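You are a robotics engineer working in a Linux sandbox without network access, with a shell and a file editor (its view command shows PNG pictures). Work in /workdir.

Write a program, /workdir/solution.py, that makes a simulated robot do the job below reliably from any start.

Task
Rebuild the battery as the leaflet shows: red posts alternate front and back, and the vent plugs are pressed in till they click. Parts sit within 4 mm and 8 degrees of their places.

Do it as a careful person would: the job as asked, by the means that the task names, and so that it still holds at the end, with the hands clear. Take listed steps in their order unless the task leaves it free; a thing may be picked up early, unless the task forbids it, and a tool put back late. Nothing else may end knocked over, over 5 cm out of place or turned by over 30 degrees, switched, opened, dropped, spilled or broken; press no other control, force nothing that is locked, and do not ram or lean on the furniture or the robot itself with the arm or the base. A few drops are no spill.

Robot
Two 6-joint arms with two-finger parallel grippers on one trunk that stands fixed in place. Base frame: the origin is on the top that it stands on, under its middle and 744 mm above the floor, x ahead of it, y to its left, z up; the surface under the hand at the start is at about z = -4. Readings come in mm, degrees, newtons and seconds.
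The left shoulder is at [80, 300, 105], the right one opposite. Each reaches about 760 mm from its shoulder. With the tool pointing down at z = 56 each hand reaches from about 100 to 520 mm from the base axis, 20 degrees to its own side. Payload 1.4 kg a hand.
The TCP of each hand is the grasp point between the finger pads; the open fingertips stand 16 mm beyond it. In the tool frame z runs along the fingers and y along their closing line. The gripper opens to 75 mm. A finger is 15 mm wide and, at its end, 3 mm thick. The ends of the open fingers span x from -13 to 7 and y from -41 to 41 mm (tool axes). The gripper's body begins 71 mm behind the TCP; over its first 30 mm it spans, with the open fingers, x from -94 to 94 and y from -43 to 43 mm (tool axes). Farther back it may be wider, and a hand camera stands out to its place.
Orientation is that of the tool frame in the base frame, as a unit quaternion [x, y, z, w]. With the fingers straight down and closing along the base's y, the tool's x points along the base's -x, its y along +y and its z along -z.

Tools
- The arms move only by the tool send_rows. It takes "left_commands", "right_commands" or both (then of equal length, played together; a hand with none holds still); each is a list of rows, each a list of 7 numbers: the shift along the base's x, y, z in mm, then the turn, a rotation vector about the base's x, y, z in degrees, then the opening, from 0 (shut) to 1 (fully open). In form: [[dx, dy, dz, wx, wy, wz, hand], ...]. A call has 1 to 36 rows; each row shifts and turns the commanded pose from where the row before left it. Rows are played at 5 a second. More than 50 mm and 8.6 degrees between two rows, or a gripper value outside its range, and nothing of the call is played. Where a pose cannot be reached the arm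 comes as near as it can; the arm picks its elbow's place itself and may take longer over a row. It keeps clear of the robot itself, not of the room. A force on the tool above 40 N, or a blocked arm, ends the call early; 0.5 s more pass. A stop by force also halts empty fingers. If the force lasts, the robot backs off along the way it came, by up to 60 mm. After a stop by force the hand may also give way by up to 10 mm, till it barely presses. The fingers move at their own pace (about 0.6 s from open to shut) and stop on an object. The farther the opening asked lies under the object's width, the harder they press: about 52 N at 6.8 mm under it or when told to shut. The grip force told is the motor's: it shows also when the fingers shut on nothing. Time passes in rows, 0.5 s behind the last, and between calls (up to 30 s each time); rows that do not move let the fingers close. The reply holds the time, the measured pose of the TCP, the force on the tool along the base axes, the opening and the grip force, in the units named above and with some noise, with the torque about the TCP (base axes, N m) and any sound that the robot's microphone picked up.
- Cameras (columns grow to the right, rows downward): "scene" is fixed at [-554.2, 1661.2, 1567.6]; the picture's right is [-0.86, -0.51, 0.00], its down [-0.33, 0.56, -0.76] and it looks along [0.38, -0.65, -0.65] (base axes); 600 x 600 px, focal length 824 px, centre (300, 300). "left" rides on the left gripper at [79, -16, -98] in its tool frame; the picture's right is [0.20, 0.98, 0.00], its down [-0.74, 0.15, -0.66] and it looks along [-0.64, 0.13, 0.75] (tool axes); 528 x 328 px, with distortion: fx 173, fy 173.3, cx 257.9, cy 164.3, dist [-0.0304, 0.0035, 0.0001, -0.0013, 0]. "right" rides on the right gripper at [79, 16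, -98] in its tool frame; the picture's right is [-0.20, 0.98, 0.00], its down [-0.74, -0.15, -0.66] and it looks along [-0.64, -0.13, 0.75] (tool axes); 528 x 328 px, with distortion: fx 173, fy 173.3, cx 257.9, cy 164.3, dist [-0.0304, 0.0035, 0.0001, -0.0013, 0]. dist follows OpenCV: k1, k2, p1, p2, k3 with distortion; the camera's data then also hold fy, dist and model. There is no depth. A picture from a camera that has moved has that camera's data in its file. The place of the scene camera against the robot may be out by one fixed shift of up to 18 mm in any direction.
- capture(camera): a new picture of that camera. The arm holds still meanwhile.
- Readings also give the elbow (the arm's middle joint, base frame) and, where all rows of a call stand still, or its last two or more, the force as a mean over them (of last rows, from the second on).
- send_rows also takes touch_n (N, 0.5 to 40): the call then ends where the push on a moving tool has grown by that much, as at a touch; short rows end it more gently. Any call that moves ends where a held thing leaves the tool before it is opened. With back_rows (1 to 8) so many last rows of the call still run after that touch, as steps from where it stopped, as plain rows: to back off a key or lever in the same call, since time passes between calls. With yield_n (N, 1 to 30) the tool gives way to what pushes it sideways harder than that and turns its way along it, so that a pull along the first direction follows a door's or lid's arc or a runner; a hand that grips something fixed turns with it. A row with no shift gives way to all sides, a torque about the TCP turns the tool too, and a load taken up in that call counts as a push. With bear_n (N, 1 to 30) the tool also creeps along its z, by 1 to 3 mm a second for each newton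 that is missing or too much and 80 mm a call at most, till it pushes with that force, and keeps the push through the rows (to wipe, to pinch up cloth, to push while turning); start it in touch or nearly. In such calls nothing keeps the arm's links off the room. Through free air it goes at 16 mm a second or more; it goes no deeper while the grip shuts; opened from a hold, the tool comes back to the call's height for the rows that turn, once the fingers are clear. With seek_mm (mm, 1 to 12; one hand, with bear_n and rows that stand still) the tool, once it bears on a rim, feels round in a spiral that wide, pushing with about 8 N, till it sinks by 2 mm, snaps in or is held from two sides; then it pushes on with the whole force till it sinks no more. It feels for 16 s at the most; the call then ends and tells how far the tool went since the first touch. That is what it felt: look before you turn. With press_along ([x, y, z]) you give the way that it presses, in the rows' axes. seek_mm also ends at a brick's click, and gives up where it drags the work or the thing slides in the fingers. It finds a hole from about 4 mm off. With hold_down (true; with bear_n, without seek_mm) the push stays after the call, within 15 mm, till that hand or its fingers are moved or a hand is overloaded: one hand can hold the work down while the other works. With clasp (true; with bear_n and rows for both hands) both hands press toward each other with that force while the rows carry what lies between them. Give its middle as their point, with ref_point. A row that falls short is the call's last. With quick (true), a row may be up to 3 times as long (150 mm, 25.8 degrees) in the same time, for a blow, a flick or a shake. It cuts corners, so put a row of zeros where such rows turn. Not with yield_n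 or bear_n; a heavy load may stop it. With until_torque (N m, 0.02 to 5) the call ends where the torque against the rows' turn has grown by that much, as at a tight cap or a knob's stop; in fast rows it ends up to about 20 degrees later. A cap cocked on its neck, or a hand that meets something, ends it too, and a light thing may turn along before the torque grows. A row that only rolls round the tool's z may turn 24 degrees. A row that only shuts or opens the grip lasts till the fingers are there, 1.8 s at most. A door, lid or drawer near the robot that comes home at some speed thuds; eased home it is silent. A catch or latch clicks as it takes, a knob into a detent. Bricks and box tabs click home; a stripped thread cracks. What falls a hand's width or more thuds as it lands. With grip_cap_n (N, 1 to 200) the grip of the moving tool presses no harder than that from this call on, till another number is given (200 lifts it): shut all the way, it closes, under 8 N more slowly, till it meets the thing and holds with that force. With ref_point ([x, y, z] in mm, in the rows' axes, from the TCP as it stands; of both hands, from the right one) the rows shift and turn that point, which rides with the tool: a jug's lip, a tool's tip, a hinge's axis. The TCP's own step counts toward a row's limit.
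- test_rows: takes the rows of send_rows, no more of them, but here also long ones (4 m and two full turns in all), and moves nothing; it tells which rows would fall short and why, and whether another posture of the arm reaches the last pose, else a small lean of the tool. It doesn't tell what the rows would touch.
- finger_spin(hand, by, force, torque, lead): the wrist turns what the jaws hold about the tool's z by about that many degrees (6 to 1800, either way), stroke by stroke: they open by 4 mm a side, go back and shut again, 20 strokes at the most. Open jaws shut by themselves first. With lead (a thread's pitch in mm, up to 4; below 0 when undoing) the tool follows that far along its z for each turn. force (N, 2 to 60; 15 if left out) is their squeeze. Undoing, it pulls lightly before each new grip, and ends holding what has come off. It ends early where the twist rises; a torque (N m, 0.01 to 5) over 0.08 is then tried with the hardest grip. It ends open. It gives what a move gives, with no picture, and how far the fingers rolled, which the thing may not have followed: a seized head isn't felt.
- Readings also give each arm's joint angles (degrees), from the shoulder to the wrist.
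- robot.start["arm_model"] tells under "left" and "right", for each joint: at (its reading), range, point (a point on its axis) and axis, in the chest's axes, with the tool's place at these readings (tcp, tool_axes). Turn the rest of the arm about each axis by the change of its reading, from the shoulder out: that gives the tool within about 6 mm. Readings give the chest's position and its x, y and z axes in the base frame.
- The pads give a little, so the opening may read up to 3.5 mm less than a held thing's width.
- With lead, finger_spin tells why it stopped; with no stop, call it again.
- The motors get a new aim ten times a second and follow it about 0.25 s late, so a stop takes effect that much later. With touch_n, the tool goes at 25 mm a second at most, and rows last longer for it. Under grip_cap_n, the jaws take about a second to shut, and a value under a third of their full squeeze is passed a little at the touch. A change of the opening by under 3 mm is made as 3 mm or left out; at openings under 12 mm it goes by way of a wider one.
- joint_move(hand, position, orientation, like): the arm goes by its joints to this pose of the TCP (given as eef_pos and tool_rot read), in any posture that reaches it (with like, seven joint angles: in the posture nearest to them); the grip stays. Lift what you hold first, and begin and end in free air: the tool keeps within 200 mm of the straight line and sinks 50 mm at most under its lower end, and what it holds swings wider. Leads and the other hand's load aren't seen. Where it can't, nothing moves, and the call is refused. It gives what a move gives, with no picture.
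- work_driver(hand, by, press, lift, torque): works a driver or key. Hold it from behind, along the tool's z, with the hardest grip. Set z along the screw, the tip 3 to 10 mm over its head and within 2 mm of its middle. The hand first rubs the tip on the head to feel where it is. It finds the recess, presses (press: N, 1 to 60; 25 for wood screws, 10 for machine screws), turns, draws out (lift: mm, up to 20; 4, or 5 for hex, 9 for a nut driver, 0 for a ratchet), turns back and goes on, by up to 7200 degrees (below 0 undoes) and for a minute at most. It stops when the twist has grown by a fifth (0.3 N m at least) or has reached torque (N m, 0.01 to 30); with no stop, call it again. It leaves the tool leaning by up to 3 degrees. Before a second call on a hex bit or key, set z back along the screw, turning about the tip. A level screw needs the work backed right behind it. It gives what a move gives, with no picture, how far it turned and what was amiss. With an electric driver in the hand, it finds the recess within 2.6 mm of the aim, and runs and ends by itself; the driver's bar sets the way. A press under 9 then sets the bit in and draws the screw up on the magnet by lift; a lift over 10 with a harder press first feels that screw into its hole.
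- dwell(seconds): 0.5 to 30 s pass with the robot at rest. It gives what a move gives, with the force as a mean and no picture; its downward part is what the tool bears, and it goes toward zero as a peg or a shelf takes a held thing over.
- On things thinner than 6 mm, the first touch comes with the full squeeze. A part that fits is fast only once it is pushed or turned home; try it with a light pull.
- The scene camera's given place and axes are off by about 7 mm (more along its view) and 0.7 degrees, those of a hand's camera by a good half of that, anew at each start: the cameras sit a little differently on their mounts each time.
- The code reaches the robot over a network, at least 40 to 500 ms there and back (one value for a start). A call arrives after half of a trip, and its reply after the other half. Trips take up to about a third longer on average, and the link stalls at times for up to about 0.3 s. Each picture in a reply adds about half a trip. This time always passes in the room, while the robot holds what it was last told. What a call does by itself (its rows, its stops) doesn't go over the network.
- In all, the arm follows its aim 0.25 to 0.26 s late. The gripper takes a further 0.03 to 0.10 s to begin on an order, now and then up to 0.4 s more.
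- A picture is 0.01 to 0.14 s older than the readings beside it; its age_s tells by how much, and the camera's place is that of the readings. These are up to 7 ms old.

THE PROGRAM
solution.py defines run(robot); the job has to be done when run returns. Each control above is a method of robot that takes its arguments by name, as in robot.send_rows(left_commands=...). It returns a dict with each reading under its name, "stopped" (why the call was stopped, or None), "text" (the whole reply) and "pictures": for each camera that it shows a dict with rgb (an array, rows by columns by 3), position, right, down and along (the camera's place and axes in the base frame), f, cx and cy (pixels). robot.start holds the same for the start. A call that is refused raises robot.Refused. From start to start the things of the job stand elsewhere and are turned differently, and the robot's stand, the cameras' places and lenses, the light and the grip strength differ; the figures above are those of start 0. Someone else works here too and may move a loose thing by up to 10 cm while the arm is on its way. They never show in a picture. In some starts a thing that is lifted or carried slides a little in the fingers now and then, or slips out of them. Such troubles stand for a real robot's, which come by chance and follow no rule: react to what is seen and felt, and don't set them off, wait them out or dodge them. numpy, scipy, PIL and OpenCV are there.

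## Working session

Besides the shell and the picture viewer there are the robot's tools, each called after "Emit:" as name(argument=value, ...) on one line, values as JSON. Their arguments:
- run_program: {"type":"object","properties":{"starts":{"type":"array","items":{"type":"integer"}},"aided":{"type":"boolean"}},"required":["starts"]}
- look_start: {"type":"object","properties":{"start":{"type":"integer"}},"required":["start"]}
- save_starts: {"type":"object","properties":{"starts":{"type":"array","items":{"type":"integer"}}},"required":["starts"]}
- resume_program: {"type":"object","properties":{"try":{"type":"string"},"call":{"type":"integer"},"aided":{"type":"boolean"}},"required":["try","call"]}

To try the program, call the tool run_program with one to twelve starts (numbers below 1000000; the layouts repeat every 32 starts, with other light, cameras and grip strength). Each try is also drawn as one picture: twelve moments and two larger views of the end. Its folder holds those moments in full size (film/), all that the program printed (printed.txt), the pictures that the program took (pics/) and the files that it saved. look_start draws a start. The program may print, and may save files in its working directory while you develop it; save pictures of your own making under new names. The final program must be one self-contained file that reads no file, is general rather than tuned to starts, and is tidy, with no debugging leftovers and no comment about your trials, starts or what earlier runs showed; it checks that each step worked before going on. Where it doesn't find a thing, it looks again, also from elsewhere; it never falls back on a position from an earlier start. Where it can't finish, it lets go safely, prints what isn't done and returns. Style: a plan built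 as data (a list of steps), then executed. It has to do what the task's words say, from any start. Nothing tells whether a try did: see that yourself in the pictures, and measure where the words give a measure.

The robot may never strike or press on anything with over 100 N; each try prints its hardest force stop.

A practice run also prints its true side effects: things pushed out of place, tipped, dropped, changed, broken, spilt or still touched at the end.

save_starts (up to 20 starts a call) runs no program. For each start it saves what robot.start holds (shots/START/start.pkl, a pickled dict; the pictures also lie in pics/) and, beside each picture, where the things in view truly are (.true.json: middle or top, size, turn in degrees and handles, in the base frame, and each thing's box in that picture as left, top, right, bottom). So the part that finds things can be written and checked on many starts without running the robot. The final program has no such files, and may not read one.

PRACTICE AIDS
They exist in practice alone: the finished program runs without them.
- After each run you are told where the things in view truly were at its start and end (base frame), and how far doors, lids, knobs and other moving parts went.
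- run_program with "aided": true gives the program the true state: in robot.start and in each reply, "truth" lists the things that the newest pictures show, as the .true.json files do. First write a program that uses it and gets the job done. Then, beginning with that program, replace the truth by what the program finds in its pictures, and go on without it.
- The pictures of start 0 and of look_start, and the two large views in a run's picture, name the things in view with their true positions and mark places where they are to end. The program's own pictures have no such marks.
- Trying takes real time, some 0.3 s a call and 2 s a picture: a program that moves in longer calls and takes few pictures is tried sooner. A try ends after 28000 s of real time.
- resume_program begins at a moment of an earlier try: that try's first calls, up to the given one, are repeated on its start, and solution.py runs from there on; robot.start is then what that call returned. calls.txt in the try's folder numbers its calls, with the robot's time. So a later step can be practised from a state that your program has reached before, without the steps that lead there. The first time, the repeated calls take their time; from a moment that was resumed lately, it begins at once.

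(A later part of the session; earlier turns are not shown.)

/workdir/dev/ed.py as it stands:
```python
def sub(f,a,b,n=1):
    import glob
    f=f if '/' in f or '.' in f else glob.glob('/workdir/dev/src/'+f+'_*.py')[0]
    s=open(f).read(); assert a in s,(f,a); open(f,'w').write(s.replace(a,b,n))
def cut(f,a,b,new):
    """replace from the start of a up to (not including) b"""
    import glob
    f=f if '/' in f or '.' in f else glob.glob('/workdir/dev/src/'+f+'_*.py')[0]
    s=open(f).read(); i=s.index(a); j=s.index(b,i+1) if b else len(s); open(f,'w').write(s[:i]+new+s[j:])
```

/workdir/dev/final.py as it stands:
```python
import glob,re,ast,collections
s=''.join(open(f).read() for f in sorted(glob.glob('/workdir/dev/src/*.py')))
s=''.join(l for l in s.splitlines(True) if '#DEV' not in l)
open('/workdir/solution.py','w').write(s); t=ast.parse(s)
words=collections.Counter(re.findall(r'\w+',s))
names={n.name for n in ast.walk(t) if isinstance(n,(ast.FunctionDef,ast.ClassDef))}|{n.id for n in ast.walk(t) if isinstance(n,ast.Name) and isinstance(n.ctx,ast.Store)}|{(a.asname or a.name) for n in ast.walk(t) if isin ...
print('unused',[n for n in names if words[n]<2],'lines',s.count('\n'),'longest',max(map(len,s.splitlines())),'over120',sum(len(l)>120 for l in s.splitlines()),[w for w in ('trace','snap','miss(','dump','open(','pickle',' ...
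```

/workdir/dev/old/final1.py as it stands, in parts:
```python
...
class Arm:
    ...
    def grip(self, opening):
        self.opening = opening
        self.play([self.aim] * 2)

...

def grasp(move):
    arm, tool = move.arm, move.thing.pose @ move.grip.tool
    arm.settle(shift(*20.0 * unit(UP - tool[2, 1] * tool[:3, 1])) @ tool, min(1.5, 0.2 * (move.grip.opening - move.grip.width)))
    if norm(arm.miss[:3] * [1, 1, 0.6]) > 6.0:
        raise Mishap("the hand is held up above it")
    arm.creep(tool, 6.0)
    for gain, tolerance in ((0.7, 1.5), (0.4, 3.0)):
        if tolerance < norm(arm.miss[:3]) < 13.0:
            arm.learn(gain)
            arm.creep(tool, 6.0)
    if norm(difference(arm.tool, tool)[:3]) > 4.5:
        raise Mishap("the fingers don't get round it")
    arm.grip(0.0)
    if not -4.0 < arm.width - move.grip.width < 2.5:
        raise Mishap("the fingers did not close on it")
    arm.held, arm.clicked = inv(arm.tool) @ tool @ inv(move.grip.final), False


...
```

```bash
cd /workdir; cat dev/src/h_plan.py
```

```text
# --------------------------------------------------------------------------------------------------
# Choosing grips and routes
# --------------------------------------------------------------------------------------------------


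@dataclass(eq=False)
class Grip:
    """A way to hold a part: the tool's pose in the part's axes before and after the fingers shut, and
    the opening before and in the hold. A pack that is held by its posts may slowly droop."""
    tool: np.ndarray
    final: np.ndarray
    opening: float
    width: float
    cost: float
    by_posts: bool


def pinches(point, closings, tilts, depths, width, spare, cost=0.0, lean=0.0, twist=0.0, by_posts=False):
    """Grips at a point of a part. The fingers close along lines of these headings, are tilted so far
    from the part's top and reach so deep beyond the point; the first depth is the best. Shutting them
    takes out any lean and twists the part."""
    def tool(closing, askew, tilt, depth):
        return pose(turn(2, closing - 90.0) @ turn(0, askew) @ turn(1, tilt) @ TOOL_DOWN, point) @ shift(z=depth - FINGER[0, 0])

    return [Grip(tool(closing + flip, lean, tilt, depth), tool(closing + flip + twist, 0.0, tilt, depth),
                 width + spare, width, cost + 1.5 * rank, by_posts)
            for closing in closings for flip in (0.0, 180.0) for rank, depth in enumerate(depths) for tilt in tilts]


def pack_grips():
    """Grips across a pack's plates and, for one that lies flat, grips from its top to its bottom."""
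    grips = pinches((0, 0, 6), [0], fan(60, 10), (8, 3), 23.0, 16.0)
    grips += pinches((0, 0, -22), [0], fan(180, 20), (8,), 23.0, 16.0, 2.0)
    for side in (-1, 1):
        grips += pinches((0, 22 * side, 6), [0], fan(120, 15), (8,), 23.0, 16.0, 2.5)
        face = pose(turn(1, 90.0 * side), (0.0, 0.0, -18.9))
        grips += [replace(grip, tool=face @ grip.tool, final=face @ grip.final)
                  for aside in (-8, 0, 8) for grip in pinches((0, aside, 0), [0], fan(50, 10), (5, 1), 71.8, 3.2, 10.0)]
    return grips


def post_grips():
    """Grips that hold a pack by one post or both; low down, the fingers may meet the straps first."""
    clear, low, body = [], [], Shape(50.0)
    body.box((-13.5, -40.0, -56.0), (13.5, 40.0, 24.5), ANY)
    for height, cost in ((40, 4.0), (35, 6.0), (45, 5.0)):
        clear += pinches((0, 0, height), [90], fan(150, 10), (10, 7), 59.0, 13.0, cost, by_posts=True)
        for side in (-1, 1):
            for skew in fan(45, 15):
                clear += pinches((0, POST_OFFSET * side, height), [90 + skew], fan(150, 15), (8,), 9.0, 12.0,
                                 cost + 8.0 + abs(skew) / 10, by_posts=True)
    for height in (27, 31, 35):
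        low += pinches((0, 0, height), [90], fan(150, 10), (10, 7), 61.5, 10.5, 11.0, by_posts=True)
    return unhindered(body, clear) + unhindered(PACK, low)


def lid_grips():
    grips = pinches((0, 0, 7), [0], fan(50, 10), (3.5, 1.5, -0.5), 46.0, 8.0)
    for x in CELLS[2:4]:
        grips += pinches((x, 0, 7), ROUND[2:7], fan(50, 10), (3.5, 1.5, -0.5), 17.0, 8.0, 2.0)
    return grips


def link_grips():
    grips = pinches((0, 0, 0), [0], fan(180, 10), (4, 1.5, -1), 45.0, 9.0)
    for side in (-1, 1):
        for top in (0, 180):
            ring = (side * PITCH / 2, 0, 0)
            grips += pinches(ring, [76, 90, 104], top + fan(40, 10), (4, 1.5, -1), 16.0, 9.0, 2.0)
            for twist in (-20, 20):
                grips += pinches(ring, [90 - 1.9 * twist], top + fan(40, 10), (4, 1.5), 16.0, 9.0, 9.0, twist=twist)
            for lean in (-15, 15):
                grips += pinches(ring, [75, 90, 105], top + fan(30, 15), (2, 0), 16.0, 9.0, 9.0, lean)
    return grips


def cornered_link_grips():
    """Grips by a ring that are both askew and leaning, for a link that lies close to something tall."""
    return [grip for side in (-1, 1) for top in (0, 180) for lean in (-17, -12, 12, 17) for skew in fan(40, 10)
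            for grip in pinches((side * PITCH / 2, 0, 0), [90 + skew], top + fan(40, 10), (0, -1.5), 16.0, 7.0,
                                9.0 + abs(skew) / 20, lean, np.clip(skew, -18, 18) - skew)]


def round_grips(height, depths):
    grips = pinches((0, 0, height), ROUND[:1], fan(180, 7.5), depths, 17.8, 9.0)
    grips += pinches((0, 0, height), ROUND[1:], fan(180, 15), depths, 17.8, 9.0)
    for lean in (-20, 20):
        grips += pinches((0, 0, height), ROUND, fan(180, 15), depths[1:], 17.8, 11.0, 9.0, lean)
    return grips


def unhindered(shape, grips):
    """The grips in which the part itself is not in the gripper's way."""
    hulls = {width: gripper_hull(width + 1.0) for width in {(grip.width + grip.opening) / 2 for grip in grips}}
    return [grip for grip in grips for hull in [hulls[(grip.width + grip.opening) / 2]]
            if (shape.distance(apply(grip.tool, hull[:, :3])) > np.maximum(hull[:, 3] - 6.0, 0.3)).all()]


ROUND = np.arange(0.0, 180.0, 22.5)
GRIPS = {PACK: unhindered(PACK, pack_grips()), LID: unhindered(LID, lid_grips()), LINK: unhindered(LINK, link_grips()),
         PLUG: round_grips(5.8, (4.5, 2, -0.5)), COVER: round_grips(3.0, (7, 4, 0))}
LAST_RESORTS = {PACK: post_grips(), LINK: unhindered(LINK, cornered_link_grips())}
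ANY_TURN = pose(turn(2, np.arange(0.0, 360.0, 22.5)))
SYMMETRIES = {PACK: ANY_TURN[:1], LID: ANY_TURN[::8], PLUG: ANY_TURN, COVER: ANY_TURN,
              LINK: np.vstack([ANY_TURN[::8], ANY_TURN[::8] @ pose(turn(0, 180.0))])}
RELAY_RESTS = {PACK: turn(1, [0, 90, -90]), LID: STANDING, LINK: turn(0, [0, 180, 25, -25, 155, -155]),
               PLUG: turn(0, [0, 90, 115]), COVER: turn(0, [0, 90, 115])}
LIFT = 35.0
STRETCHED = 58.0    # the elbow angle below which the arm is hard to place


def fingertips(tools, openings):
    """Where the two fingertips are (... x 2 x 3)."""
    across = tools[..., None, :3, 1] * np.multiply.outer(openings, [[-0.5], [0.5]])
    return apply(tools, [(0.0, 0.0, FINGER[0, 0])]) + across


def arm_room(world, arm, joints, opening, hull, without):
    """The room that the arm and the hull (points in tool axes, and the room they need) have to spare."""
    tools, balls = arm.tool_at(joints), arm.calibration.links(joints)
    points, outer = apply(tools, hull[:, :3]), np.flatnonzero(hull[:, 3] > 10.0)[::2]
    own = (norm(points[:, outer, None] - balls[:, None, :7:2]).min(2) - np.minimum(hull[outer, 3], 20.0)).min(1) - 35.0
    points, wanted = np.concatenate([points, balls[:, 10:]], 1), np.append(hull[:, 3], [LINK_RADIUS] * (balls.shape[1] - 10))
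    beside = (norm(points[..., :2] - arm_base(arm.hand)[:2] * [1, -1]) - wanted).min(1) - 52.0
    body = np.interp(body_margin(arm.hand, joints, opening), [-100.0, -22.0, 0.0, 29.0], [-50.0, -world.SQUEEZE, -4.5, 10.0])
    return np.min([world.room(points, wanted, without), own, beside, body], 0)


def posture_costs(arm, tools, tops, openings):
    """How awkward it is to hold the tool so and to raise it to the tops; infinite where that can't be done."""
    tilt, margin = angle_between(tools[..., :3, 2], -UP), np.full(tools.shape[:-2], 8.0)
    able, openings = (tilt < 76.0) & (np.abs(tools[..., 2, 1]) < 0.72), np.broadcast_to(openings, tilt.shape)
    costs = (tilt / 25.0) ** 2
    for poses in (tools, tops):
        joints = arm.joints_for(poses[able])
        margin[able] = np.min([joint_margin(joints), fold_margin(arm.hand, joints, openings[able]), margin[able]], 0)
        costs[able] += (np.maximum(STRETCHED - joints[:, 2], 0.0) / 20.0) ** 2
        able &= margin > 1.5
    return np.where(able, costs + 0.25 * (8.0 - margin), np.inf)


def crowding_costs(world, arm, tools, tops, openings, without):
    """How tight it is for the gripper at these poses and on its way to the tops; infinite where it won't fit."""
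    room, ways = np.full(len(tools), 10.0), difference(tops, tools) if len(tools) else None
    for opening in set(openings):
        hull = gripper_hull(opening)
        for share in (0.0, 0.3, 1.0):
            free = np.flatnonzero(np.equal(openings, opening) & (room > -world.SQUEEZE))
            for batch in (free[k:k + 200] for k in range(0, len(free), 200)):
                joints = arm.joints_for(nudged(tools[batch], share * ways[batch]))
                room[batch] = np.minimum(room[batch], arm_room(world, arm, joints, opening, hull, without))
    return np.where(room > -world.SQUEEZE, 4.0 / (1.0 + np.maximum(room, 0.0)) - 5.0 * np.minimum(room, 0.0), np.inf)


@dataclass
class Move:
    """One part taken from where it is to a goal, in one grip. It enters the goal over the last entry mm.
    While it is off the ground, origin is where it came from."""
    cost: float
    thing: Thing
    arm: Arm
    grip: Grip
    goal: np.ndarray
    entry: float
    origin: np.ndarray = None


class Planner:
    """Finds the moves that are open for one thing."""

    def __init__(self, world, arms, thing, ignored=(), grips=GRIPS):
        self.world, self.thing, self.without, self.starts = world, thing, (thing, *ignored), []
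        every = np.array(grips[thing.shape])
        poses, openings = thing.pose @ np.array([grip.tool for grip in every]), np.array([grip.opening for grip in every])
        for arm in arms:
            able = np.isfinite(posture_costs(arm, poses, poses, openings))
            if able.any():
                self._add_starts(arm, every[able], poses[able], openings[able])

    def _add_starts(self, arm, grips, tools, openings):
        tops = arm.eased(lifted(tools, LIFT), openings, 1.6)
        costs = posture_costs(arm, tools, tops, openings) + 0.1 * norm(difference(tops, lifted(tools, LIFT)))
        costs += [grip.cost for grip in grips]
        for hand, tool, opening in self.thing.failures:
            steps, apart = difference(tools, tool), norm(fingertips(tools, openings)[:, None] - fingertips(tool, opening)[:, None])
            costs += 1.0 + 5.0 * (hand == arm.hand) * ramp(-norm(steps[:, 3:]) - norm(steps[:, :3]), -50.0, -5.0)
            costs += 5.0 * ramp(-apart.min((1, 2)), -20.0, -5.0)
        able = np.isfinite(costs)
        costs[able] += crowding_costs(self.world, arm, tools[able], tops[able], openings[able], self.without)
        able = costs < costs.min() + 18.0
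        if able.any():
            self.starts.append((arm, grips[able], costs[able]))

    def moves(self, goals, entry, checks):
        """The best move of each arm to each of these poses, best first."""
        found = []
        for arm, grips, start_costs in self.starts:
            finals = np.array([grip.final for grip in grips])
            short = release_height(self.thing.shape, finals, entry)
            rises, widths = np.maximum(entry + 14.0 - short, 25.0), np.array([grip.width + 5.0 for grip in grips])
            start_costs = start_costs + np.where(short < 42.0, 0.05 * short, np.inf)
            for batch in np.array_split(goals, len(goals) * len(grips) // 8000 + 1):
                tools = lifted(batch[:, None] @ finals, short)
                tops = lifted(tools, rises)
                costs = start_costs + (2.0 if entry else 1.0) * posture_costs(arm, tools, tops, widths)
                goal, grip = np.nonzero(np.isfinite(costs) & (np.argsort(np.argsort(costs, 1), 1) < checks))
                costs = costs[goal, grip] + crowding_costs(self.world, arm, tools[goal, grip], tops[goal, grip], widths[grip],
                                                           self.without)
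                for k in set(goal[np.isfinite(costs)]):
                    best = np.argmin(np.where(goal == k, costs, np.inf))
                    found.append(Move(costs[best], self.thing, arm, grips[grip[best]], batch[k], entry))
        return sorted(found, key=lambda move: move.cost)


def release_height(shape, grips, entry):
    """How far above its seat a part is let go: the fingers don't fit into a cell beside a pack."""
    tips = apply(grips, [(x, 0.0, FINGER[0, 0]) for x in FINGER[0, 1:3]])[..., 2].min(-1)
    return np.maximum(PACK_DEPTH + 2.5 - tips, 0.0) * (shape is PACK and entry > 0)


def elbow_room(world, thing, points):
    """How far points on the bench (... x 3) are from everything but the thing."""
    room = world.distance(points).astype(float)
    for other in world.things:
        if other is not thing:
            local = apply(inv(other.pose), points + 9.0 * UP)
            room = np.minimum(room, norm(local - np.clip(local, other.shape.low, other.shape.high)))
    return room


def resting_poses(world, thing, rest, near, count=8):
    """Poses in which the thing can be put down on the bare bench in this way, on a few spots near a point."""
    spots = np.mgrid[130:480:20, -520:640:20, 0:1].reshape(3, -1).T.astype(float)
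    spots = spots[np.min([norm(spots - arm_base(hand) * [1, 1, 0]) for hand in SIDE], 0) > 170.0]
    room = elbow_room(world, thing, spots)
    costs, found = np.where(room > thing.shape.high[:2].min() + 14.0, norm(spots - near) - 4.0 * room, np.inf), []
    turns, outline = turn(2, np.arange(0.0, 360.0, 30.0)) @ rest, lattice(thing.shape.low, thing.shape.high, 20.0)
    while len(found) < count and np.isfinite(costs.min()):
        spot = spots[np.argmin(costs)]
        poses = pose(turns, spot - UP * (thing.shape.edges[:, :3] @ rest[2]).min())
        poses = poses[elbow_room(world, thing, apply(poses, outline) * [1, 1, 0]).min(1) > 12.0]
        found += [poses] * bool(len(poses))
        costs[norm(spots - spot) < (70.0 if len(poses) else 25.0)] = np.inf
    return np.vstack(found + [np.zeros((0, 4, 4))])


def tilt_to_go(shape, rot):
    tilt = angle_between(rot[:3, 2], UP)
    return min(tilt, 180.0 - tilt) if shape is LINK else tilt


def relays(world, planner, seat):
    """A few good moves that put the thing down on the bench, no further from upright than it is now.
    A small part that is let go aslant tips onto its nearest face."""
    thing = planner.thing
    for rest in RELAY_RESTS[thing.shape]:
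        if tilt_to_go(thing.shape, rest) < tilt_to_go(thing.shape, thing.pose) + (55.0 if thing.shape is PACK else 10.0):
            moves = planner.moves(resting_poses(world, thing, rest, 0.7 * seat[:3, 3] + 0.3 * thing.place), 0.0, 6)
            for _ in range(8):
                if moves:
                    yield moves[0]
                    steps = difference(np.array([move.goal for move in moves]), moves[0].goal)
                    moves = [move for move, step in zip(moves, steps) if norm(step * [1, 1, 1, 2, 2, 2]) > 110.0]


def resting_place(world, move, goal, detour):
    """Where the arm can put its part down as it now sits in the fingers, upright if it can.
    Any other place than the goal costs the detour."""
    planner, grip = Planner(world, [], move.thing), replace(move.grip, final=inv(move.arm.held))
    planner.starts.append((move.arm, np.array([grip]), np.zeros(1)))
    others = np.vstack([resting_poses(world, move.thing, rest, goal[:3, 3], 12) for rest in (np.eye(3), goal[:3, :3])])
    options = [(each.cost + 0.25 * tilt_to_go(move.thing.shape, each.goal) + extra, each.goal)
               for goals, extra in ((goal[None], 0.0), (others, detour)) for each in planner.moves(goals, 0.0, 1)]
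    return min(options, key=lambda option: option[0])[1] if options else goal


def onward_cost(world, arms, relay, seats, entry):
    """What it will cost to take a part on to its seat from where this move leaves it."""
    left, place = Thing(relay.thing.shape, relay.goal), relay.goal[:3, 3]
    tilt = tilt_to_go(left.shape, left.pose)
    if left.shape is PACK and tilt > 45.0:
        upright = resting_poses(world, relay.thing, np.eye(3), place, 3)
        costs = [9.0 + move.cost for move in Planner(world, arms, left, [relay.thing], LAST_RESORTS).moves(upright, 0.0, 3)]
    else:
        costs = [move.cost for move in Planner(world, arms, left, [relay.thing]).moves(seats, entry, 100 // len(seats))]
    return min(costs + [30.0 + 0.3 * tilt + 0.05 * norm(place - seats[0, :3, 3])])


def next_move(world, arms, things, seat, entry):
    """The move that takes one of the things to the seat, or else one after which it can be gripped anew."""
    shape = things[0].shape
    seats, planners, best, total = seat @ SYMMETRIES[shape], [], None, np.inf
    for thing in things:
        if total > 7.0:
            planners.append(Planner(world, arms, thing))
            for move in planners[-1].moves(seats, entry, 300 // len(seats))[:1]:
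                if move.cost < total:
                    best, total = move, move.cost
    if total > 18.0 and shape in LAST_RESORTS:
        planners += [Planner(world, arms, thing, grips=LAST_RESORTS) for thing in things]
    for planner in planners:
        for move in relays(world, planner, seat) if total > 12.0 and planner.starts else ():
            if move.cost + 9.0 < total:
                cost = move.cost + 3.0 + onward_cost(world, arms, move, seats, entry)
                if cost < total:
                    best, total = move, cost
    return best


def visible_share(arm, tool, thing, others):
    """How much of the thing's near side the camera sees from this pose of the tool."""
    eye, skin = (tool @ arm.calibration.mount)[:3, 3], thing.shape.skin[::len(thing.shape.skin) // 60 + 1]
    points = apply(thing.pose, skin[:, :3])
    points = np.vstack([eye, points[np.sum((eye - points) * (skin[:, 3:6] @ thing.pose[:3, :3].T), 1) > 0.0]])
    hidden = np.zeros(len(points) - 1, bool)
    for other in [Thing(gripper_shape(arm.opening), tool), *others]:
        if norm(other.place - thing.place) < 250.0:
            local = apply(inv(other.pose), points)
            hidden |= other.shape.hides(local[0], local[1:])
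    end_on = ramp(abs(unit(eye - thing.place) @ thing.pose[:3, 2]), 0.0, 0.75) if thing.shape is COVER else 1.0
    return (1.0 - hidden.mean()) * end_on


def viewpoint(world, arm, thing, wished):
    """A pose of the tool from which the camera sees the thing well: the wished one if that will do."""
    others = [other for other in world.things if other is not thing]
    best, least = wished, 40.0 * (0.7 - visible_share(arm, wished, thing, others))
    if least > 0.0:
        rots = (turn(2, np.arange(0.0, 360.0, 30.0))[:, None] @ turn(1, [0.0, 25.0, -25.0]) @ TOOL_DOWN).reshape(-1, 3, 3)
        tools = arm.eased(np.vstack([pose(rots, wished[:3, 3] + height * UP) for height in (10.0, 90.0)]), arm.opening, 2.0)
        costs = 0.3 * posture_costs(arm, tools, tools, arm.opening) + 0.01 * norm(difference(tools, wished))
        costs += crowding_costs(world, arm, tools, lifted(tools, -8.0), [arm.opening] * len(tools), ())
        for tool, cost in zip(tools[costs < 12.0], costs[costs < 12.0]):
            cost += 40.0 * (0.7 - visible_share(arm, tool, thing, others))
            if cost < least:
                best, least = tool, cost
    return best


def route(world, arm, end, hull, without):
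    """A path from where the arm is to these joint readings, raised as far as it takes to keep clear."""
    hull, opening = hull + [0.0, 0.0, 0.0, 10.0], max(arm.opening, arm.width)

    def leg(*stops):
        path = np.vstack([joint_line(a, b, 16.0) for a, b in zip(stops, stops[1:])])
        unfolded = 12.0 * fold_margin(arm.hand, path, opening) - 15.0
        room = np.minimum(arm_room(world, arm, path, opening, hull, without), unfolded)
        return len(path) + 0.15 * np.sum((10.0 - room) ** 2), list(stops)

    def higher(joints, height):
        return np.clip(arm.near(lifted(arm.tool_at(joints), height)), JOINT_LOW, JOINT_HIGH) if height else joints

    def climb(joints, share):
        options = (higher(joints, height) for height in (0.0, 45.0, 100.0))
        return [leg(joints, via, via + share * (HIGH - via) * [0, 1, 1, 1, 1, 0]) for via in options]

    best = (np.inf, None)
    for share in (0.0, 0.3, 0.6, 1.0):
        descents = climb(end, share)
        for up, first in climb(arm.aim, share):
            for down, last in descents:
                if up + down + len(joint_line(first[-1], last[-1], 16.0)) < best[0]:
                    best = min(best, (up + down + leg(first[-1], last[-1])[0], first + last[::-1]), key=lambda each: each[0])
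    stops = best[1]
    return np.vstack([joint_line(a, b) for a, b in zip(stops, stops[1:]) if norm(a - b) > 0.2] + [end])
```

```bash
cd /workdir; cat > solution.py <<'E'
def show(r):
    print([l for l in r.get('text').splitlines() if l.startswith('right') or 'stop' in l or 'reach' in l or 'heard' in l])
    for t in r.get('truth') or []:
        if 'link' in t['name'] and t['centre'][0]<200: print(t)
def run(robot):
    show(robot.start)
    show(robot.capture(camera='right')); robot.capture(camera='scene')
    for w in (20,16,12,0):
        show(robot.send_rows(right_commands=[[0,0,0,0,0,0,w/75]]*2))
        robot.capture(camera='right')
E
```

```text
(no output)
```

Emit:
resume_program(try="039_start1032", call=354, aided=true)

```text
start 1032: the program ran to its end; ended at 626 s after 10 calls; force stops 0; side effects: none; picture: runs/041_start1032/film.png
truly, at the start (base frame, mm): lead plate pack middle [401.0, 22.0, 46.0], turned -39.0 degrees; lead plate pack middle [115.0, 38.0, 46.0], turned 114.0 degrees; lead plate pack middle [354.0, 121.0, 46.0], turned 170.0 degrees; lead plate pack middle [470.0, 395.0, 46.0], turned 121.0 degrees; lead plate pack middle [105.0, 148.0, 46.0], turned -87.0 degrees; lead plate pack middle [223.0, -95.0, 46.0], turned -11.0 degrees; battery lid middle [488.0, -244.0, 17.0], turned -75.0 degrees; lead link middle [161.0, -340.0, -3.0], turned -26.0 degrees; lead link middle [500.0, -382.0, 1.0], turned 91.0 degrees; lead link middle [475.0, -30.0, -3.0], turned 58.0 degrees; lead link middle [160.0, -190.0, -3.0], turned 96.0 degrees; lead link middle [346.0, -412.0, 3.0], turned 104.0 degrees; plus terminal cover middle [368.0, -290.0, 8.0], turned 95.0 degrees; vent plug middle [427.0,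 -99.0, 2.0], turned 2.0 degrees; vent plug middle [382.0, -210.0, 10.0], turned 105.0 degrees; vent plug middle [392.0, -248.0, 10.0], turned 105.0 degrees
truly, at the end (base frame, mm): lead plate pack middle [294.0, 10.0, 52.0], turned -76.0 degrees; lead plate pack middle [281.0, 67.0, 52.0], turned -76.0 degrees; lead plate pack middle [301.0, -18.0, 52.0], turned 104.0 degrees; lead plate pack middle [315.0, -75.0, 52.0], turned 104.0 degrees; battery lid middle [298.0, -4.0, 89.0], turned -76.0 degrees; lead link middle [138.0, -358.0, -3.0], turned -95.0 degrees; lead link middle [475.0, -30.0, -3.0], turned 58.0 degrees; plus terminal cover middle [368.0, -290.0, 8.0], turned 95.0 degrees; vent plug middle [427.0, -99.0, 2.0], turned 2.0 degrees; vent plug middle [382.0, -210.0, 10.0], turned 105.0 degrees; vent plug middle [392.0, -248.0, 10.0], turned 105.0 degrees; vent plug middle [402.0, -287.0, 10.0], turned 105.0 degrees; vent plug middle [412.0, -326.0, 10.0], turned 105.0 degrees; vent plug middle [422.0, -365.0, 10.0], turned 105.0 degrees; hood thumb nut middle [205.0, 576.0, 98.0], turned -75.0 degrees; charger hood middle [147.0, 633.0, 67.0], turned -75.0 degrees
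k', 'centre': [161.0, -340.0, -3.0], 'size': [45.0, 16.0, 11.0], 'yaw': -26.0, 'tilt': 0, 'foot_top_z': [-9.0, 2.0]}
['right_eef_pos: [150.4, -329.6, 12.7]', 'right_tool_rot: [0.369, 0.91, -0.19, 0.009]', 'right_wrist_force: [1.4, 1.2, -0.1]', 'right_mean force: [1.41, 0.37, -0.4]', 'right_wrist_torque: [-0.01, -0.01, -0.05]', 'right_grip_width: 19.8', 'right_grip_force: 0.1', 'right_joint angles: [-0.2, -21.7, 0.0, 149.6, 59.7, 110.6, 45.3]', 'right_elbow: [-17.1, -300.2, 350.0]', "right joints allow a turn about the tool's z of: [10.0, -10.0]"]
{'name': 'lead link', 'centre': [161.0, -340.0, -3.0], 'size': [45.0, 16.0, 11.0], 'yaw': -26.0, 'tilt': 0, 'foot_top_z': [-9.0, 2.0]}
['right_eef_pos: [150.3, -330.0, 13.1]', 'right_tool_rot: [0.368, 0.91, -0.189, 0.009]', 'right_wrist_force: [0.7, 1.1, 0.1]', 'right_mean force: [1.21, 0.75, 0.08]', 'right_wrist_torque: [0.04, -0.04, 0.0]', 'right_grip_width: 16.6', 'right_grip_force: 3.2', 'right_joint angles: [-0.3, -21.9, 0.0, 149.5, 59.7, 110.7, 45.1]', 'right_elbow: [-17.8, -299.9, 350.1]', "right joints allow a turn about the tool's z of: [10.0, -10.0]"]
{'name': 'lead link', 'centre': [161.0, -341.0, -3.0], 'size': [45.0, 16.0, 11.0], 'yaw': -29.0, 'tilt': 1, 'foot_top_z': [-9.0, 2.0]}
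['right_eef_pos: [149.3, -330.1, 14.8]', 'right_tool_rot: [0.367, 0.91, -0.191, 0.009]', 'right_wrist_force: [0.9, 0.1, 0.0]', 'right_mean force: [0.78, 0.91, 1.63]', 'right_wrist_torque: [0.02, 0.0, 0.0]', 'right_grip_width: 11.5', 'right_grip_force: 0.0', 'right_joint angles: [-0.2, -22.1, 0.0, 149.4, 60.3, 110.7, 45.1]', 'right_elbow: [-19.1, -300.2, 350.0]', "right joints allow a turn about the tool's z of: [10.0, -10.0]", 'stopped in row 2 (right hand): the held thing left the tool; the commanded pose is now the measured one']
{'name': 'lead link', 'centre': [155.0, -349.0, -3.0], 'size': [45.0, 16.0, 11.0], 'yaw': -51.0, 'tilt': 0, 'foot_top_z': [-9.0, 2.0]}
['right_eef_pos: [147.6, -330.5, 15.9]', 'right_tool_rot: [0.365, 0.911, -0.194, 0.005]', 'right_wrist_force: [1.0, 0.1, 0.3]', 'right_mean force: [-0.09, 0.18, 0.69]', 'right_wrist_torque: [-0.01, 0.04, 0.02]', 'right_grip_width: 0.0', 'right_grip_force: 40.0', 'right_joint angles: [-0.2, -22.1, 0.0, 149.2, 61.0, 110.9, 45.1]', 'right_elbow: [-19.1, -300.2, 350.0]', "right joints allow a turn about the tool's z of: [10.0, -10.0]"]
{'name': 'lead link', 'centre': [138.0, -358.0, -3.0], 'size': [45.0, 16.0, 11.0], 'yaw': -95.0, 'tilt': 0, 'foot_top_z': [-9.0, 2.0]}
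```

```bash
cd /workdir; cp dev/old/final1.py solution.py; head -c 1500 runs/041_start1032/printed.txt; ls runs/041_start1032/pics; python3 - <<'E'
import cv2,numpy as np,glob
fs=sorted(glob.glob('runs/041_start1032/pics/*right.png'))[-5:]
ims=[cv2.resize(cv2.imread(n)[90:190,210:330],None,fx=4,fy=4,interpolation=cv2.INTER_CUBIC) for n in fs]
ims=[np.clip(i*1.8,0,255).astype(np.uint8) for i in ims]
ims.append(cv2.resize(cv2.imread(fs[0]),(480,400)))
cv2.imwrite('/tmp/m.png',np.vstack([np.hstack(ims[:3]),np.hstack(ims[3:])]))
E
```

```text
['right_eef_pos: [150.4, -329.9, 12.6]', 'right_tool_rot: [0.369, 0.91, -0.19, 0.009]', 'right_wrist_force: [2.4, 1.5, -0.5]', 'right_wrist_torque: [0.01, 0.05, -0.02]', 'right_grip_width: 25.0', 'right_grip_force: 0.0', 'right_joint angles: [-0.3, -21.7, 0.0, 149.6, 59.6, 110.6, 45.3]', 'right_elbow: [-17.1, -300.2, 350.0]', "right joints allow a turn about the tool's z of: [10.0, -10.0]"]
{'name': 'lead link', 'centre': [161.0, -340.0, -3.0], 'size': [45.0, 16.0, 11.0], 'yaw': -26.0, 'tilt': 0, 'foot_top_z': [-9.0, 2.0]}
[]
{'name': 'lead link', 'centre': [161.0, -340.0, -3.0], 'size': [45.0, 16.0, 11.0], 'yaw': -26.0, 'tilt': 0, 'foot_top_z': [-9.0, 2.0]}
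['right_eef_pos: [150.4, -329.6, 12.7]', 'right_tool_rot: [0.369, 0.91, -0.19, 0.009]', 'right_wrist_force: [1.4, 1.2, -0.1]', 'right_mean force: [1.41, 0.37, -0.4]', 'right_wrist_torque: [-0.01, -0.01, -0.05]', 'right_grip_width: 19.8', 'right_grip_force: 0.1', 'right_joint angles: [-0.2, -21.7, 0.0, 149.6, 59.7, 110.6, 45.3]', 'right_elbow: [-17.1, -300.2, 350.0]', "right joints allow a turn about the tool's z of: [10.0, -10.0]"]
{'name': 'lead link', 'centre': [161.0, -340.0, -3.0], 'size': [45.0, 16.0, 11.0], 'yaw': -26.0, 'tilt': 0, 'foot_top_z': [-9.0, 2.0]}
['right_eef_pos: [150.3, -330.0, 13.1]', 'right_tool_rot: [0.368, 0.91, -0.189, 0.009]', 'right_wrist_force: [0.7, 1.1, 0.1]', 'right_mean force: [1.21, 0.75, 0.08]', 'right_wrist_torque: [0.04, -0.04, 0.0]', 'right_grip_width: 16.6', 'right_grip_force: 3.2', 'r397_right.json
397_right.png
398_scene.json
398_scene.png
400_right.json
400_right.png
402_right.json
402_right.png
404_right.json
404_right.png
406_right.json
406_right.png
```

View /tmp/m.png

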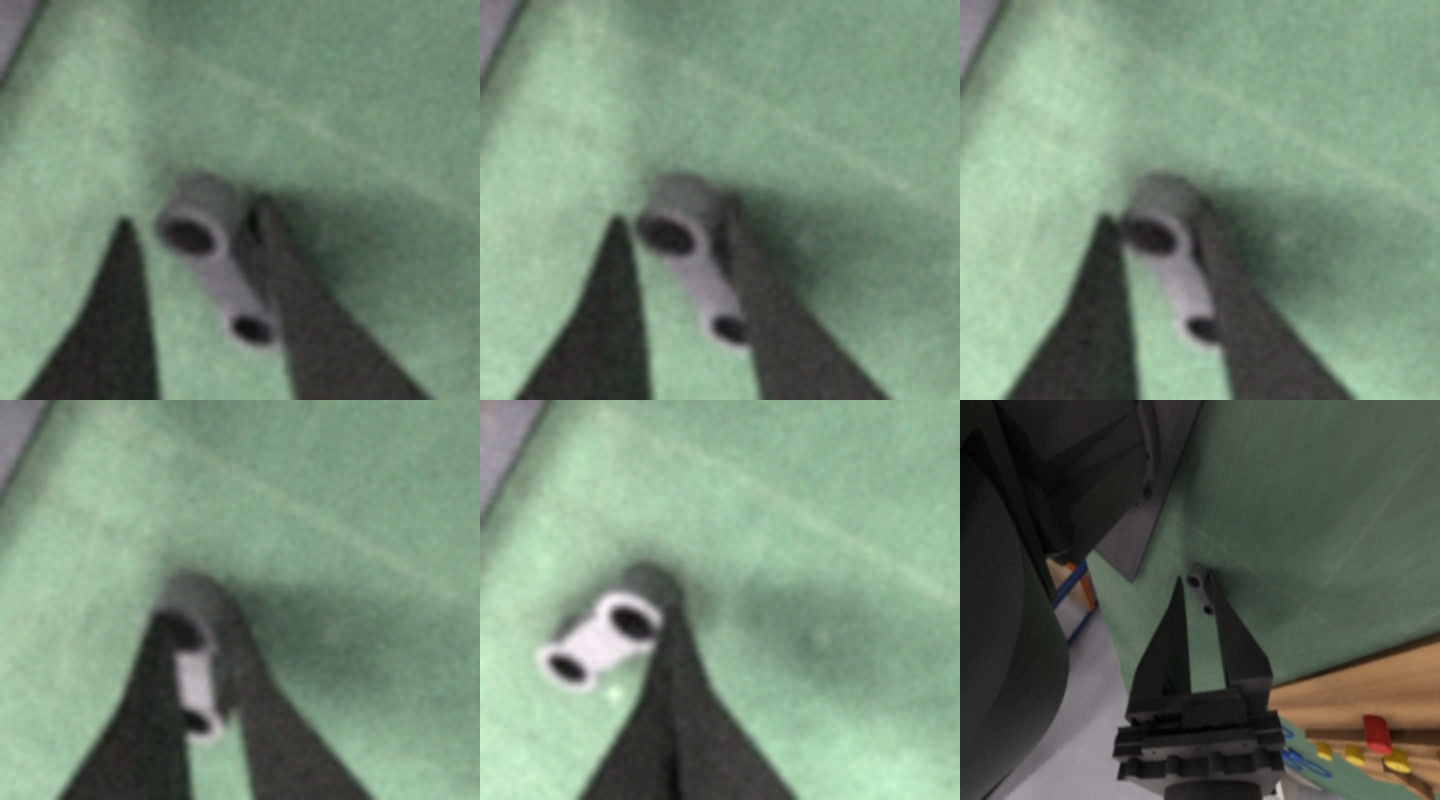

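```bash
cd /workdir; grep -H "passed its limit" runs/*/printed.txt | sed 's/(the readings.*//' | cut -c1-200 | grep -v "^runs/04" | tail -40; echo; ls -d runs/* | wc -l; grep -l "DONE plus" runs/*/trace.txt | wc -l; cat dev/src/j_bench.py | sed -n 1,160p
```

```text
runs/021_start5/printed.txt:plate pack of cell 3: stopped in row 2 (left hand): the force on the tool passed its limit at 50 N 
runs/021_start7/printed.txt:plate pack of cell 3: stopped in row 27 (right hand): the force on the tool passed its limit at 63 N 
runs/026_start5/printed.txt:plate pack of cell 6: stopped in row 2 (left hand): the force on the tool passed its limit at 76 N 
runs/039_start1032/printed.txt:link of cells 4 and 5: stopped in row 1 (right hand): the force on the tool passed its limit at 66 N 

144
49


# --------------------------------------------------------------------------------------------------
# Keeping track of the bench
# --------------------------------------------------------------------------------------------------

SURVEY = np.array([[yaw, -25, 95, 86, 25, -110] for yaw in np.linspace(68, -90, 8)]
                  + [[yaw, 15, 55, 84, 25, -110] for yaw in np.linspace(-68, 48, 6)]
                  + [[25, 5, 75, 86, 0, -65], [-5, 12, 70, 80, -12, -25], [-32, 0, 80, 86, 12, 15], [15, 5, 76, 86, 8, 55]]
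                  + [[yaw, 15, 55, 84, -25, 110] for yaw in np.linspace(68, -48, 6)]
                  + [[yaw, -25, 95, 86, -25, 110] for yaw in np.linspace(-68, 90, 8)], float)
PARKED = np.array([0.0, 0.0, 80.0, 80.0, 0.0, 0.0])
SURE = 0.5      # the score from which a part counts as seen
CERTAIN = 0.58  # and from which no better match is looked for
DROOP = 108.0   # how far below the fingers a pack can hang by its posts


def swung_out(arm, joints, degrees):
    return joints + np.eye(6)[0] * degrees * SIDE[arm.hand]


def settled(thing):
    """The thing's pose with a slight tilt taken for noise; a round part's x axis is made level."""
    rot = thing.pose[:3, :3]
    for _ in range(2):
        if thing.shape in (PLUG, COVER):
            level = unit(np.cross(UP, rot[:, 2]) + [1e-6, 0.0, 0.0])
            rot = np.column_stack([level, np.cross(rot[:, 2], level), rot[:, 2]])
        upward = rot[:, np.argmax(np.abs(rot[2]))]
        upward = upward * np.sign(upward[2])
        if angle_between(upward, UP) < 2.0 + 130.0 / thing.shape.radius:
            rot = from_rotvec(unit(np.cross(upward, UP)) * angle_between(upward, UP)) @ rot
    return pose(rot, thing.place)


class Bench:
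    """The robot at its bench: moves the arms clear of everything and knows where the parts are."""

    def __init__(self, robot):
        self.robot, self.arms = robot, [Arm(robot, hand) for hand in SIDE]
        self.arms[1].partner, self.arms[0].partner = self.arms
        self.things, self.fixed, self.lost, self.stations, self.world = [], [], [], {}, None
        self.expected, self.unfinished, self.unclear, self.replanning = None, None, None, False

    @property
    def case(self):
        return self.fixed[0]

    def loose(self, shape):
        return [thing for thing in self.things if thing.shape is shape and thing not in self.fixed]

    def others(self, *things):
        return [other for other in self.things if other not in things]

    def forget(self, thing):
        if thing in self.things:
            self.things.remove(thing)
            self.lost.append(thing)

    def look(self, arm):
        view = View(arm.hand, self.robot.capture(camera=arm.hand)["pictures"][arm.hand], arm.calibration, arm.load)
        arm.light = view.light = arm.light if view.light is None else view.light
        self.mask(view, arm, [each.joints for each in self.arms])
        return view

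    def mask(self, view, arm, postures):
        balls = np.vstack([each.calibration.links(joints) for each, joints in zip(self.arms, postures)])
        mask_robot(view, view.pose @ inv(arm.calibration.mount), arm.width, balls)

    def travel(self, arm, joints, move=None):
        """Takes the arm to these joint readings, with the part of the move in its hand."""
        if joint_margin(joints) < -6.0:
            raise Mishap("it is out of reach")
        hull = gripper_hull(max(arm.opening, arm.width))
        if move:
            skin = apply(arm.held, lattice(move.thing.shape.low, move.thing.shape.high, 25.0))
            hull = np.vstack([hull, np.insert(skin, 3, 3.0, axis=1)])
        if move and move.grip.by_posts:
            hull = np.vstack([hull, np.insert((DROOP - 10.0) * unit(lattice((-2, -2, -2), (2, 2, 2), 1.0)), 3, 10.0, axis=1)])
        arm.regain_command()
        arm.play(route(self.world, arm, joints, hull, [move.thing] if move else []))

    def park(self, but=None):
        for arm in self.arms:
            if arm is not but and norm(arm.aim - swung_out(arm, PARKED, 75.0)) > 1.0:
                self.travel(arm, swung_out(arm, PARKED, 75.0))

    def sweep(self, stations):
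        """New pictures from these stations, each an arm and the number of a survey pose."""
        views = []
        for arm in self.arms:
            arm.regain_command()
        for number in sorted({number for _, number in stations}):
            paths = {arm: joint_line(arm.aim, swung_out(arm, SURVEY[number], 16.0), 42.0) for arm in self.arms}
            play_together({arm: np.vstack([path, path[-1]]) for arm, path in paths.items()})
            for arm in self.arms:
                if (arm, number) in stations:
                    self.stations[arm, number] = self.look(arm)
                    views.append(self.stations[arm, number])
        return views

    def survey(self):
        """Looks over the whole bench; the first time, that also calibrates the arms."""
        if self.world:
            self.park()
        else:
            play_together({arm: joint_line(arm.aim, swung_out(arm, PARKED, 16.0)) for arm in self.arms})
        views = self.sweep([(arm, number) for arm in self.arms for number in range(len(SURVEY))])
        if not self.world:
            calibrate(views, {arm.hand: arm.calibration for arm in self.arms})
            for (arm, number), view in self.stations.items():
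                self.mask(view, arm, [swung_out(each, SURVEY[number], 16.0) for each in self.arms])
        self.take_stock(views, AREA)
        self.world = World(self.things, obstacle_heights(Votes(views, AREA, 150.0, self.things), self.things))

    def look_around(self, place):
        """Looks anew at the surroundings of a place."""
        self.park()
        telling = nearest_views(self.stations.values(), place * [1, 1, 0] + 40.0 * UP, 14)
        views = self.sweep([station for station, view in self.stations.items() if view in telling])
        self.take_stock(views, np.clip(place[:2] + [[-180.0], [180.0]], *AREA))

    def take_stock(self, views, area):
        """Checks the parts in the area against the views, and searches it for missing and doubtful ones.
        A missing part may also have dropped into the seat that it was meant for."""
        hunches = [self.sighted(self.expected, views)] if self.expected else []
        hunches = [hunch for hunch in hunches if hunch.score > CERTAIN]
        for thing in self.others(*self.fixed):
            if (thing.place[:2] > area[0] + 30.0).all() and (thing.place[:2] < area[1] - 30.0).all():
                seen = self.sighted(thing, views)
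                trace('  recheck', NAME[thing.shape], thing.place, seen.score)  #DEV
                if seen.score < CERTAIN or thing.failures:
                    self.forget(thing)
                    hunches.append(seen)
                else:
                    thing.pose, thing.score = settled(seen), seen.score
        for shapes in ((CASE, LID, PACK), (PLUG, COVER, LINK)):
            trusted = [thing.shape for thing in self.things if len(thing.failures) < 3 or thing in self.fixed]
            missing = {shape: KINDS[shape].count - trusted.count(shape) for shape in shapes}
            if max(missing.values()) > 0:
                votes = Votes(views, area, 132.0, self.things)
                for shape in (shape for shape in shapes if missing[shape] > 0):
                    self.add_parts(find_parts(votes, views, shape, missing[shape], self.things, hunches))
        self.fixed = self.fixed or self.loose(CASE)

    def sighted(self, thing, views):
        others = self.others(thing)
        top = thing.place + 0.8 * thing.shape.high[2] * UP * (thing is self.expected)
        return refined(thing, nearest_views(views, top, 8, others), others, 0.6)

    def add_parts(self, found):
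        """Takes these parts on; each keeps the failures of one that was lost at its place."""
        for thing in found:
            trace('  found', NAME[thing.shape], thing.place, angle_between(thing.pose[:3, 2], UP), thing.score, miss(thing))  #DEV
            if thing.score > SURE or thing.shape is CASE:
                before = [lost.failures for lost in self.lost if lost.shape is thing.shape and overlap(lost, thing)]
                self.things.append(Thing(thing.shape, settled(thing), thing.score, list(before[-1]) if before else []))
```

```bash
cd /workdir; cat > solution.py <<'E'
def show(r):
    print([l for l in r.get('text').splitlines() if l.startswith(('right_eef','right_grip','right_mean')) or 'stop' in l or 'reach' in l or 'heard' in l])
def run(robot):
    for w in (12.5,0):
        show(robot.send_rows(right_commands=[[0,0,0,0,0,0,w/75]]*2))
E
```

```text
(no output)
```

Emit:
resume_program(try="039_start1032", call=354)

```text
start 1032: the program ran to its end; ended at 623 s after 2 calls; force stops 0; side effects: rb link0 is still touched; picture: runs/042_start1032/film.png
truly, at the start (base frame, mm): lead plate pack middle [401.0, 22.0, 46.0], turned -39.0 degrees; lead plate pack middle [115.0, 38.0, 46.0], turned 114.0 degrees; lead plate pack middle [354.0, 121.0, 46.0], turned 170.0 degrees; lead plate pack middle [470.0, 395.0, 46.0], turned 121.0 degrees; lead plate pack middle [105.0, 148.0, 46.0], turned -87.0 degrees; lead plate pack middle [223.0, -95.0, 46.0], turned -11.0 degrees; battery lid middle [488.0, -244.0, 17.0], turned -75.0 degrees; lead link middle [161.0, -340.0, -3.0], turned -26.0 degrees; lead link middle [500.0, -382.0, 1.0], turned 91.0 degrees; lead link middle [475.0, -30.0, -3.0], turned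 58.0 degrees; lead link middle [160.0, -190.0, -3.0], turned 96.0 degrees; lead link middle [346.0, -412.0, 3.0], turned 104.0 degrees; plus terminal cover middle [368.0, -290.0, 8.0], turned 95.0 degrees; vent plug middle [427.0, -99.0, 2.0], turned 2.0 degrees; vent plug middle [382.0, -210.0, 10.0], turned 105.0 degrees; vent plug middle [392.0, -248.0, 10.0], turned 105.0 degrees
truly, at the end (base frame, mm): lead plate pack middle [315.0, -75.0, 52.0], turned 104.0 degrees; battery lid middle [298.0, -4.0, 89.0], turned -76.0 degrees; lead link middle [161.0, -341.0, -2.0], turned -30.0 degrees; lead link middle [475.0, -30.0, -3.0], turned 58.0 degrees; plus terminal cover middle [368.0, -290.0, 8.0], turned 95.0 degrees; vent plug middle [427.0, -99.0, 2.0], turned 2.0 degrees; vent plug middle [382.0, -210.0, 10.0], turned 105.0 degrees; vent plug middle [392.0, -248.0, 10.0], turned 105.0 degrees; vent plug middle [402.0, -287.0, 10.0], turned 105.0 degrees; vent plug middle [412.0, -326.0, 10.0], turned 105.0 degrees; vent plug middle [422.0, -365.0, 10.0], turned 105.0 degrees; hood thumb nut middle [205.0, 576.0, 98.0], turned -75.0 degrees; charger hood middle [147.0, 633.0, 67.0], turned -75.0 degrees; hood thumb nut middle [89.0, 690.0, 98.0], turned -75.0 degrees; charger chassis middle [141.0, 632.0, 53.0], turned -75.0 degrees; repair board middle [152.0, 614.0, 2.0], turned -75.0 degrees
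['right_eef_pos: [149.6, -329.6, 13.8]', 'right_mean force: [1.02, 0.46, 1.7]', 'right_grip_width: 15.7', 'right_grip_force: 21.0']
['right_eef_pos: [149.5, -329.7, 14.0]', 'right_mean force: [0.72, 0.53, 3.16]', 'right_grip_width: 15.0', 'right_grip_force: 58.2']
```

```bash
cd /workdir/dev; python3 - <<'E'
from ed import *
sub('k','def grasp(move):\n','def grasp(move):\n    """Gets the fingers round the part; they meet it lightly before they squeeze."""\n')
sub('k','    arm.grip(0.0)\n','    arm.grip(move.grip.width - 3.5)\n    arm.grip(0.0)\n')
E
python3 final.py; diff ../solution.py old/final1.py; cp ../solution.py old/final2.py; cp -r src old/src15; ls ../runs | sed 's/.*start//' | sort -n | uniq | tr '\n' ' '
```

```text
unused ['run'] lines 2329 longest 139 over120 40 ['snap', 'miss(']
2044d2043
<     """Gets the fingers round the part; they meet it lightly before they squeeze."""
2056d2054
<     arm.grip(move.grip.width - 3.5)
0 1 2 3 4 5 6 7 8 9 10 11 12 13 14 15 16 17 18 19 20 21 22 23 24 25 26 27 28 29 30 31 32 37 39 45 49 50 51 54 55 61 71 101 103 116 117 120 131 135 137 143 167 1024 1026 1030 1032 1034 1035 1038 1043 1049 1053 
```

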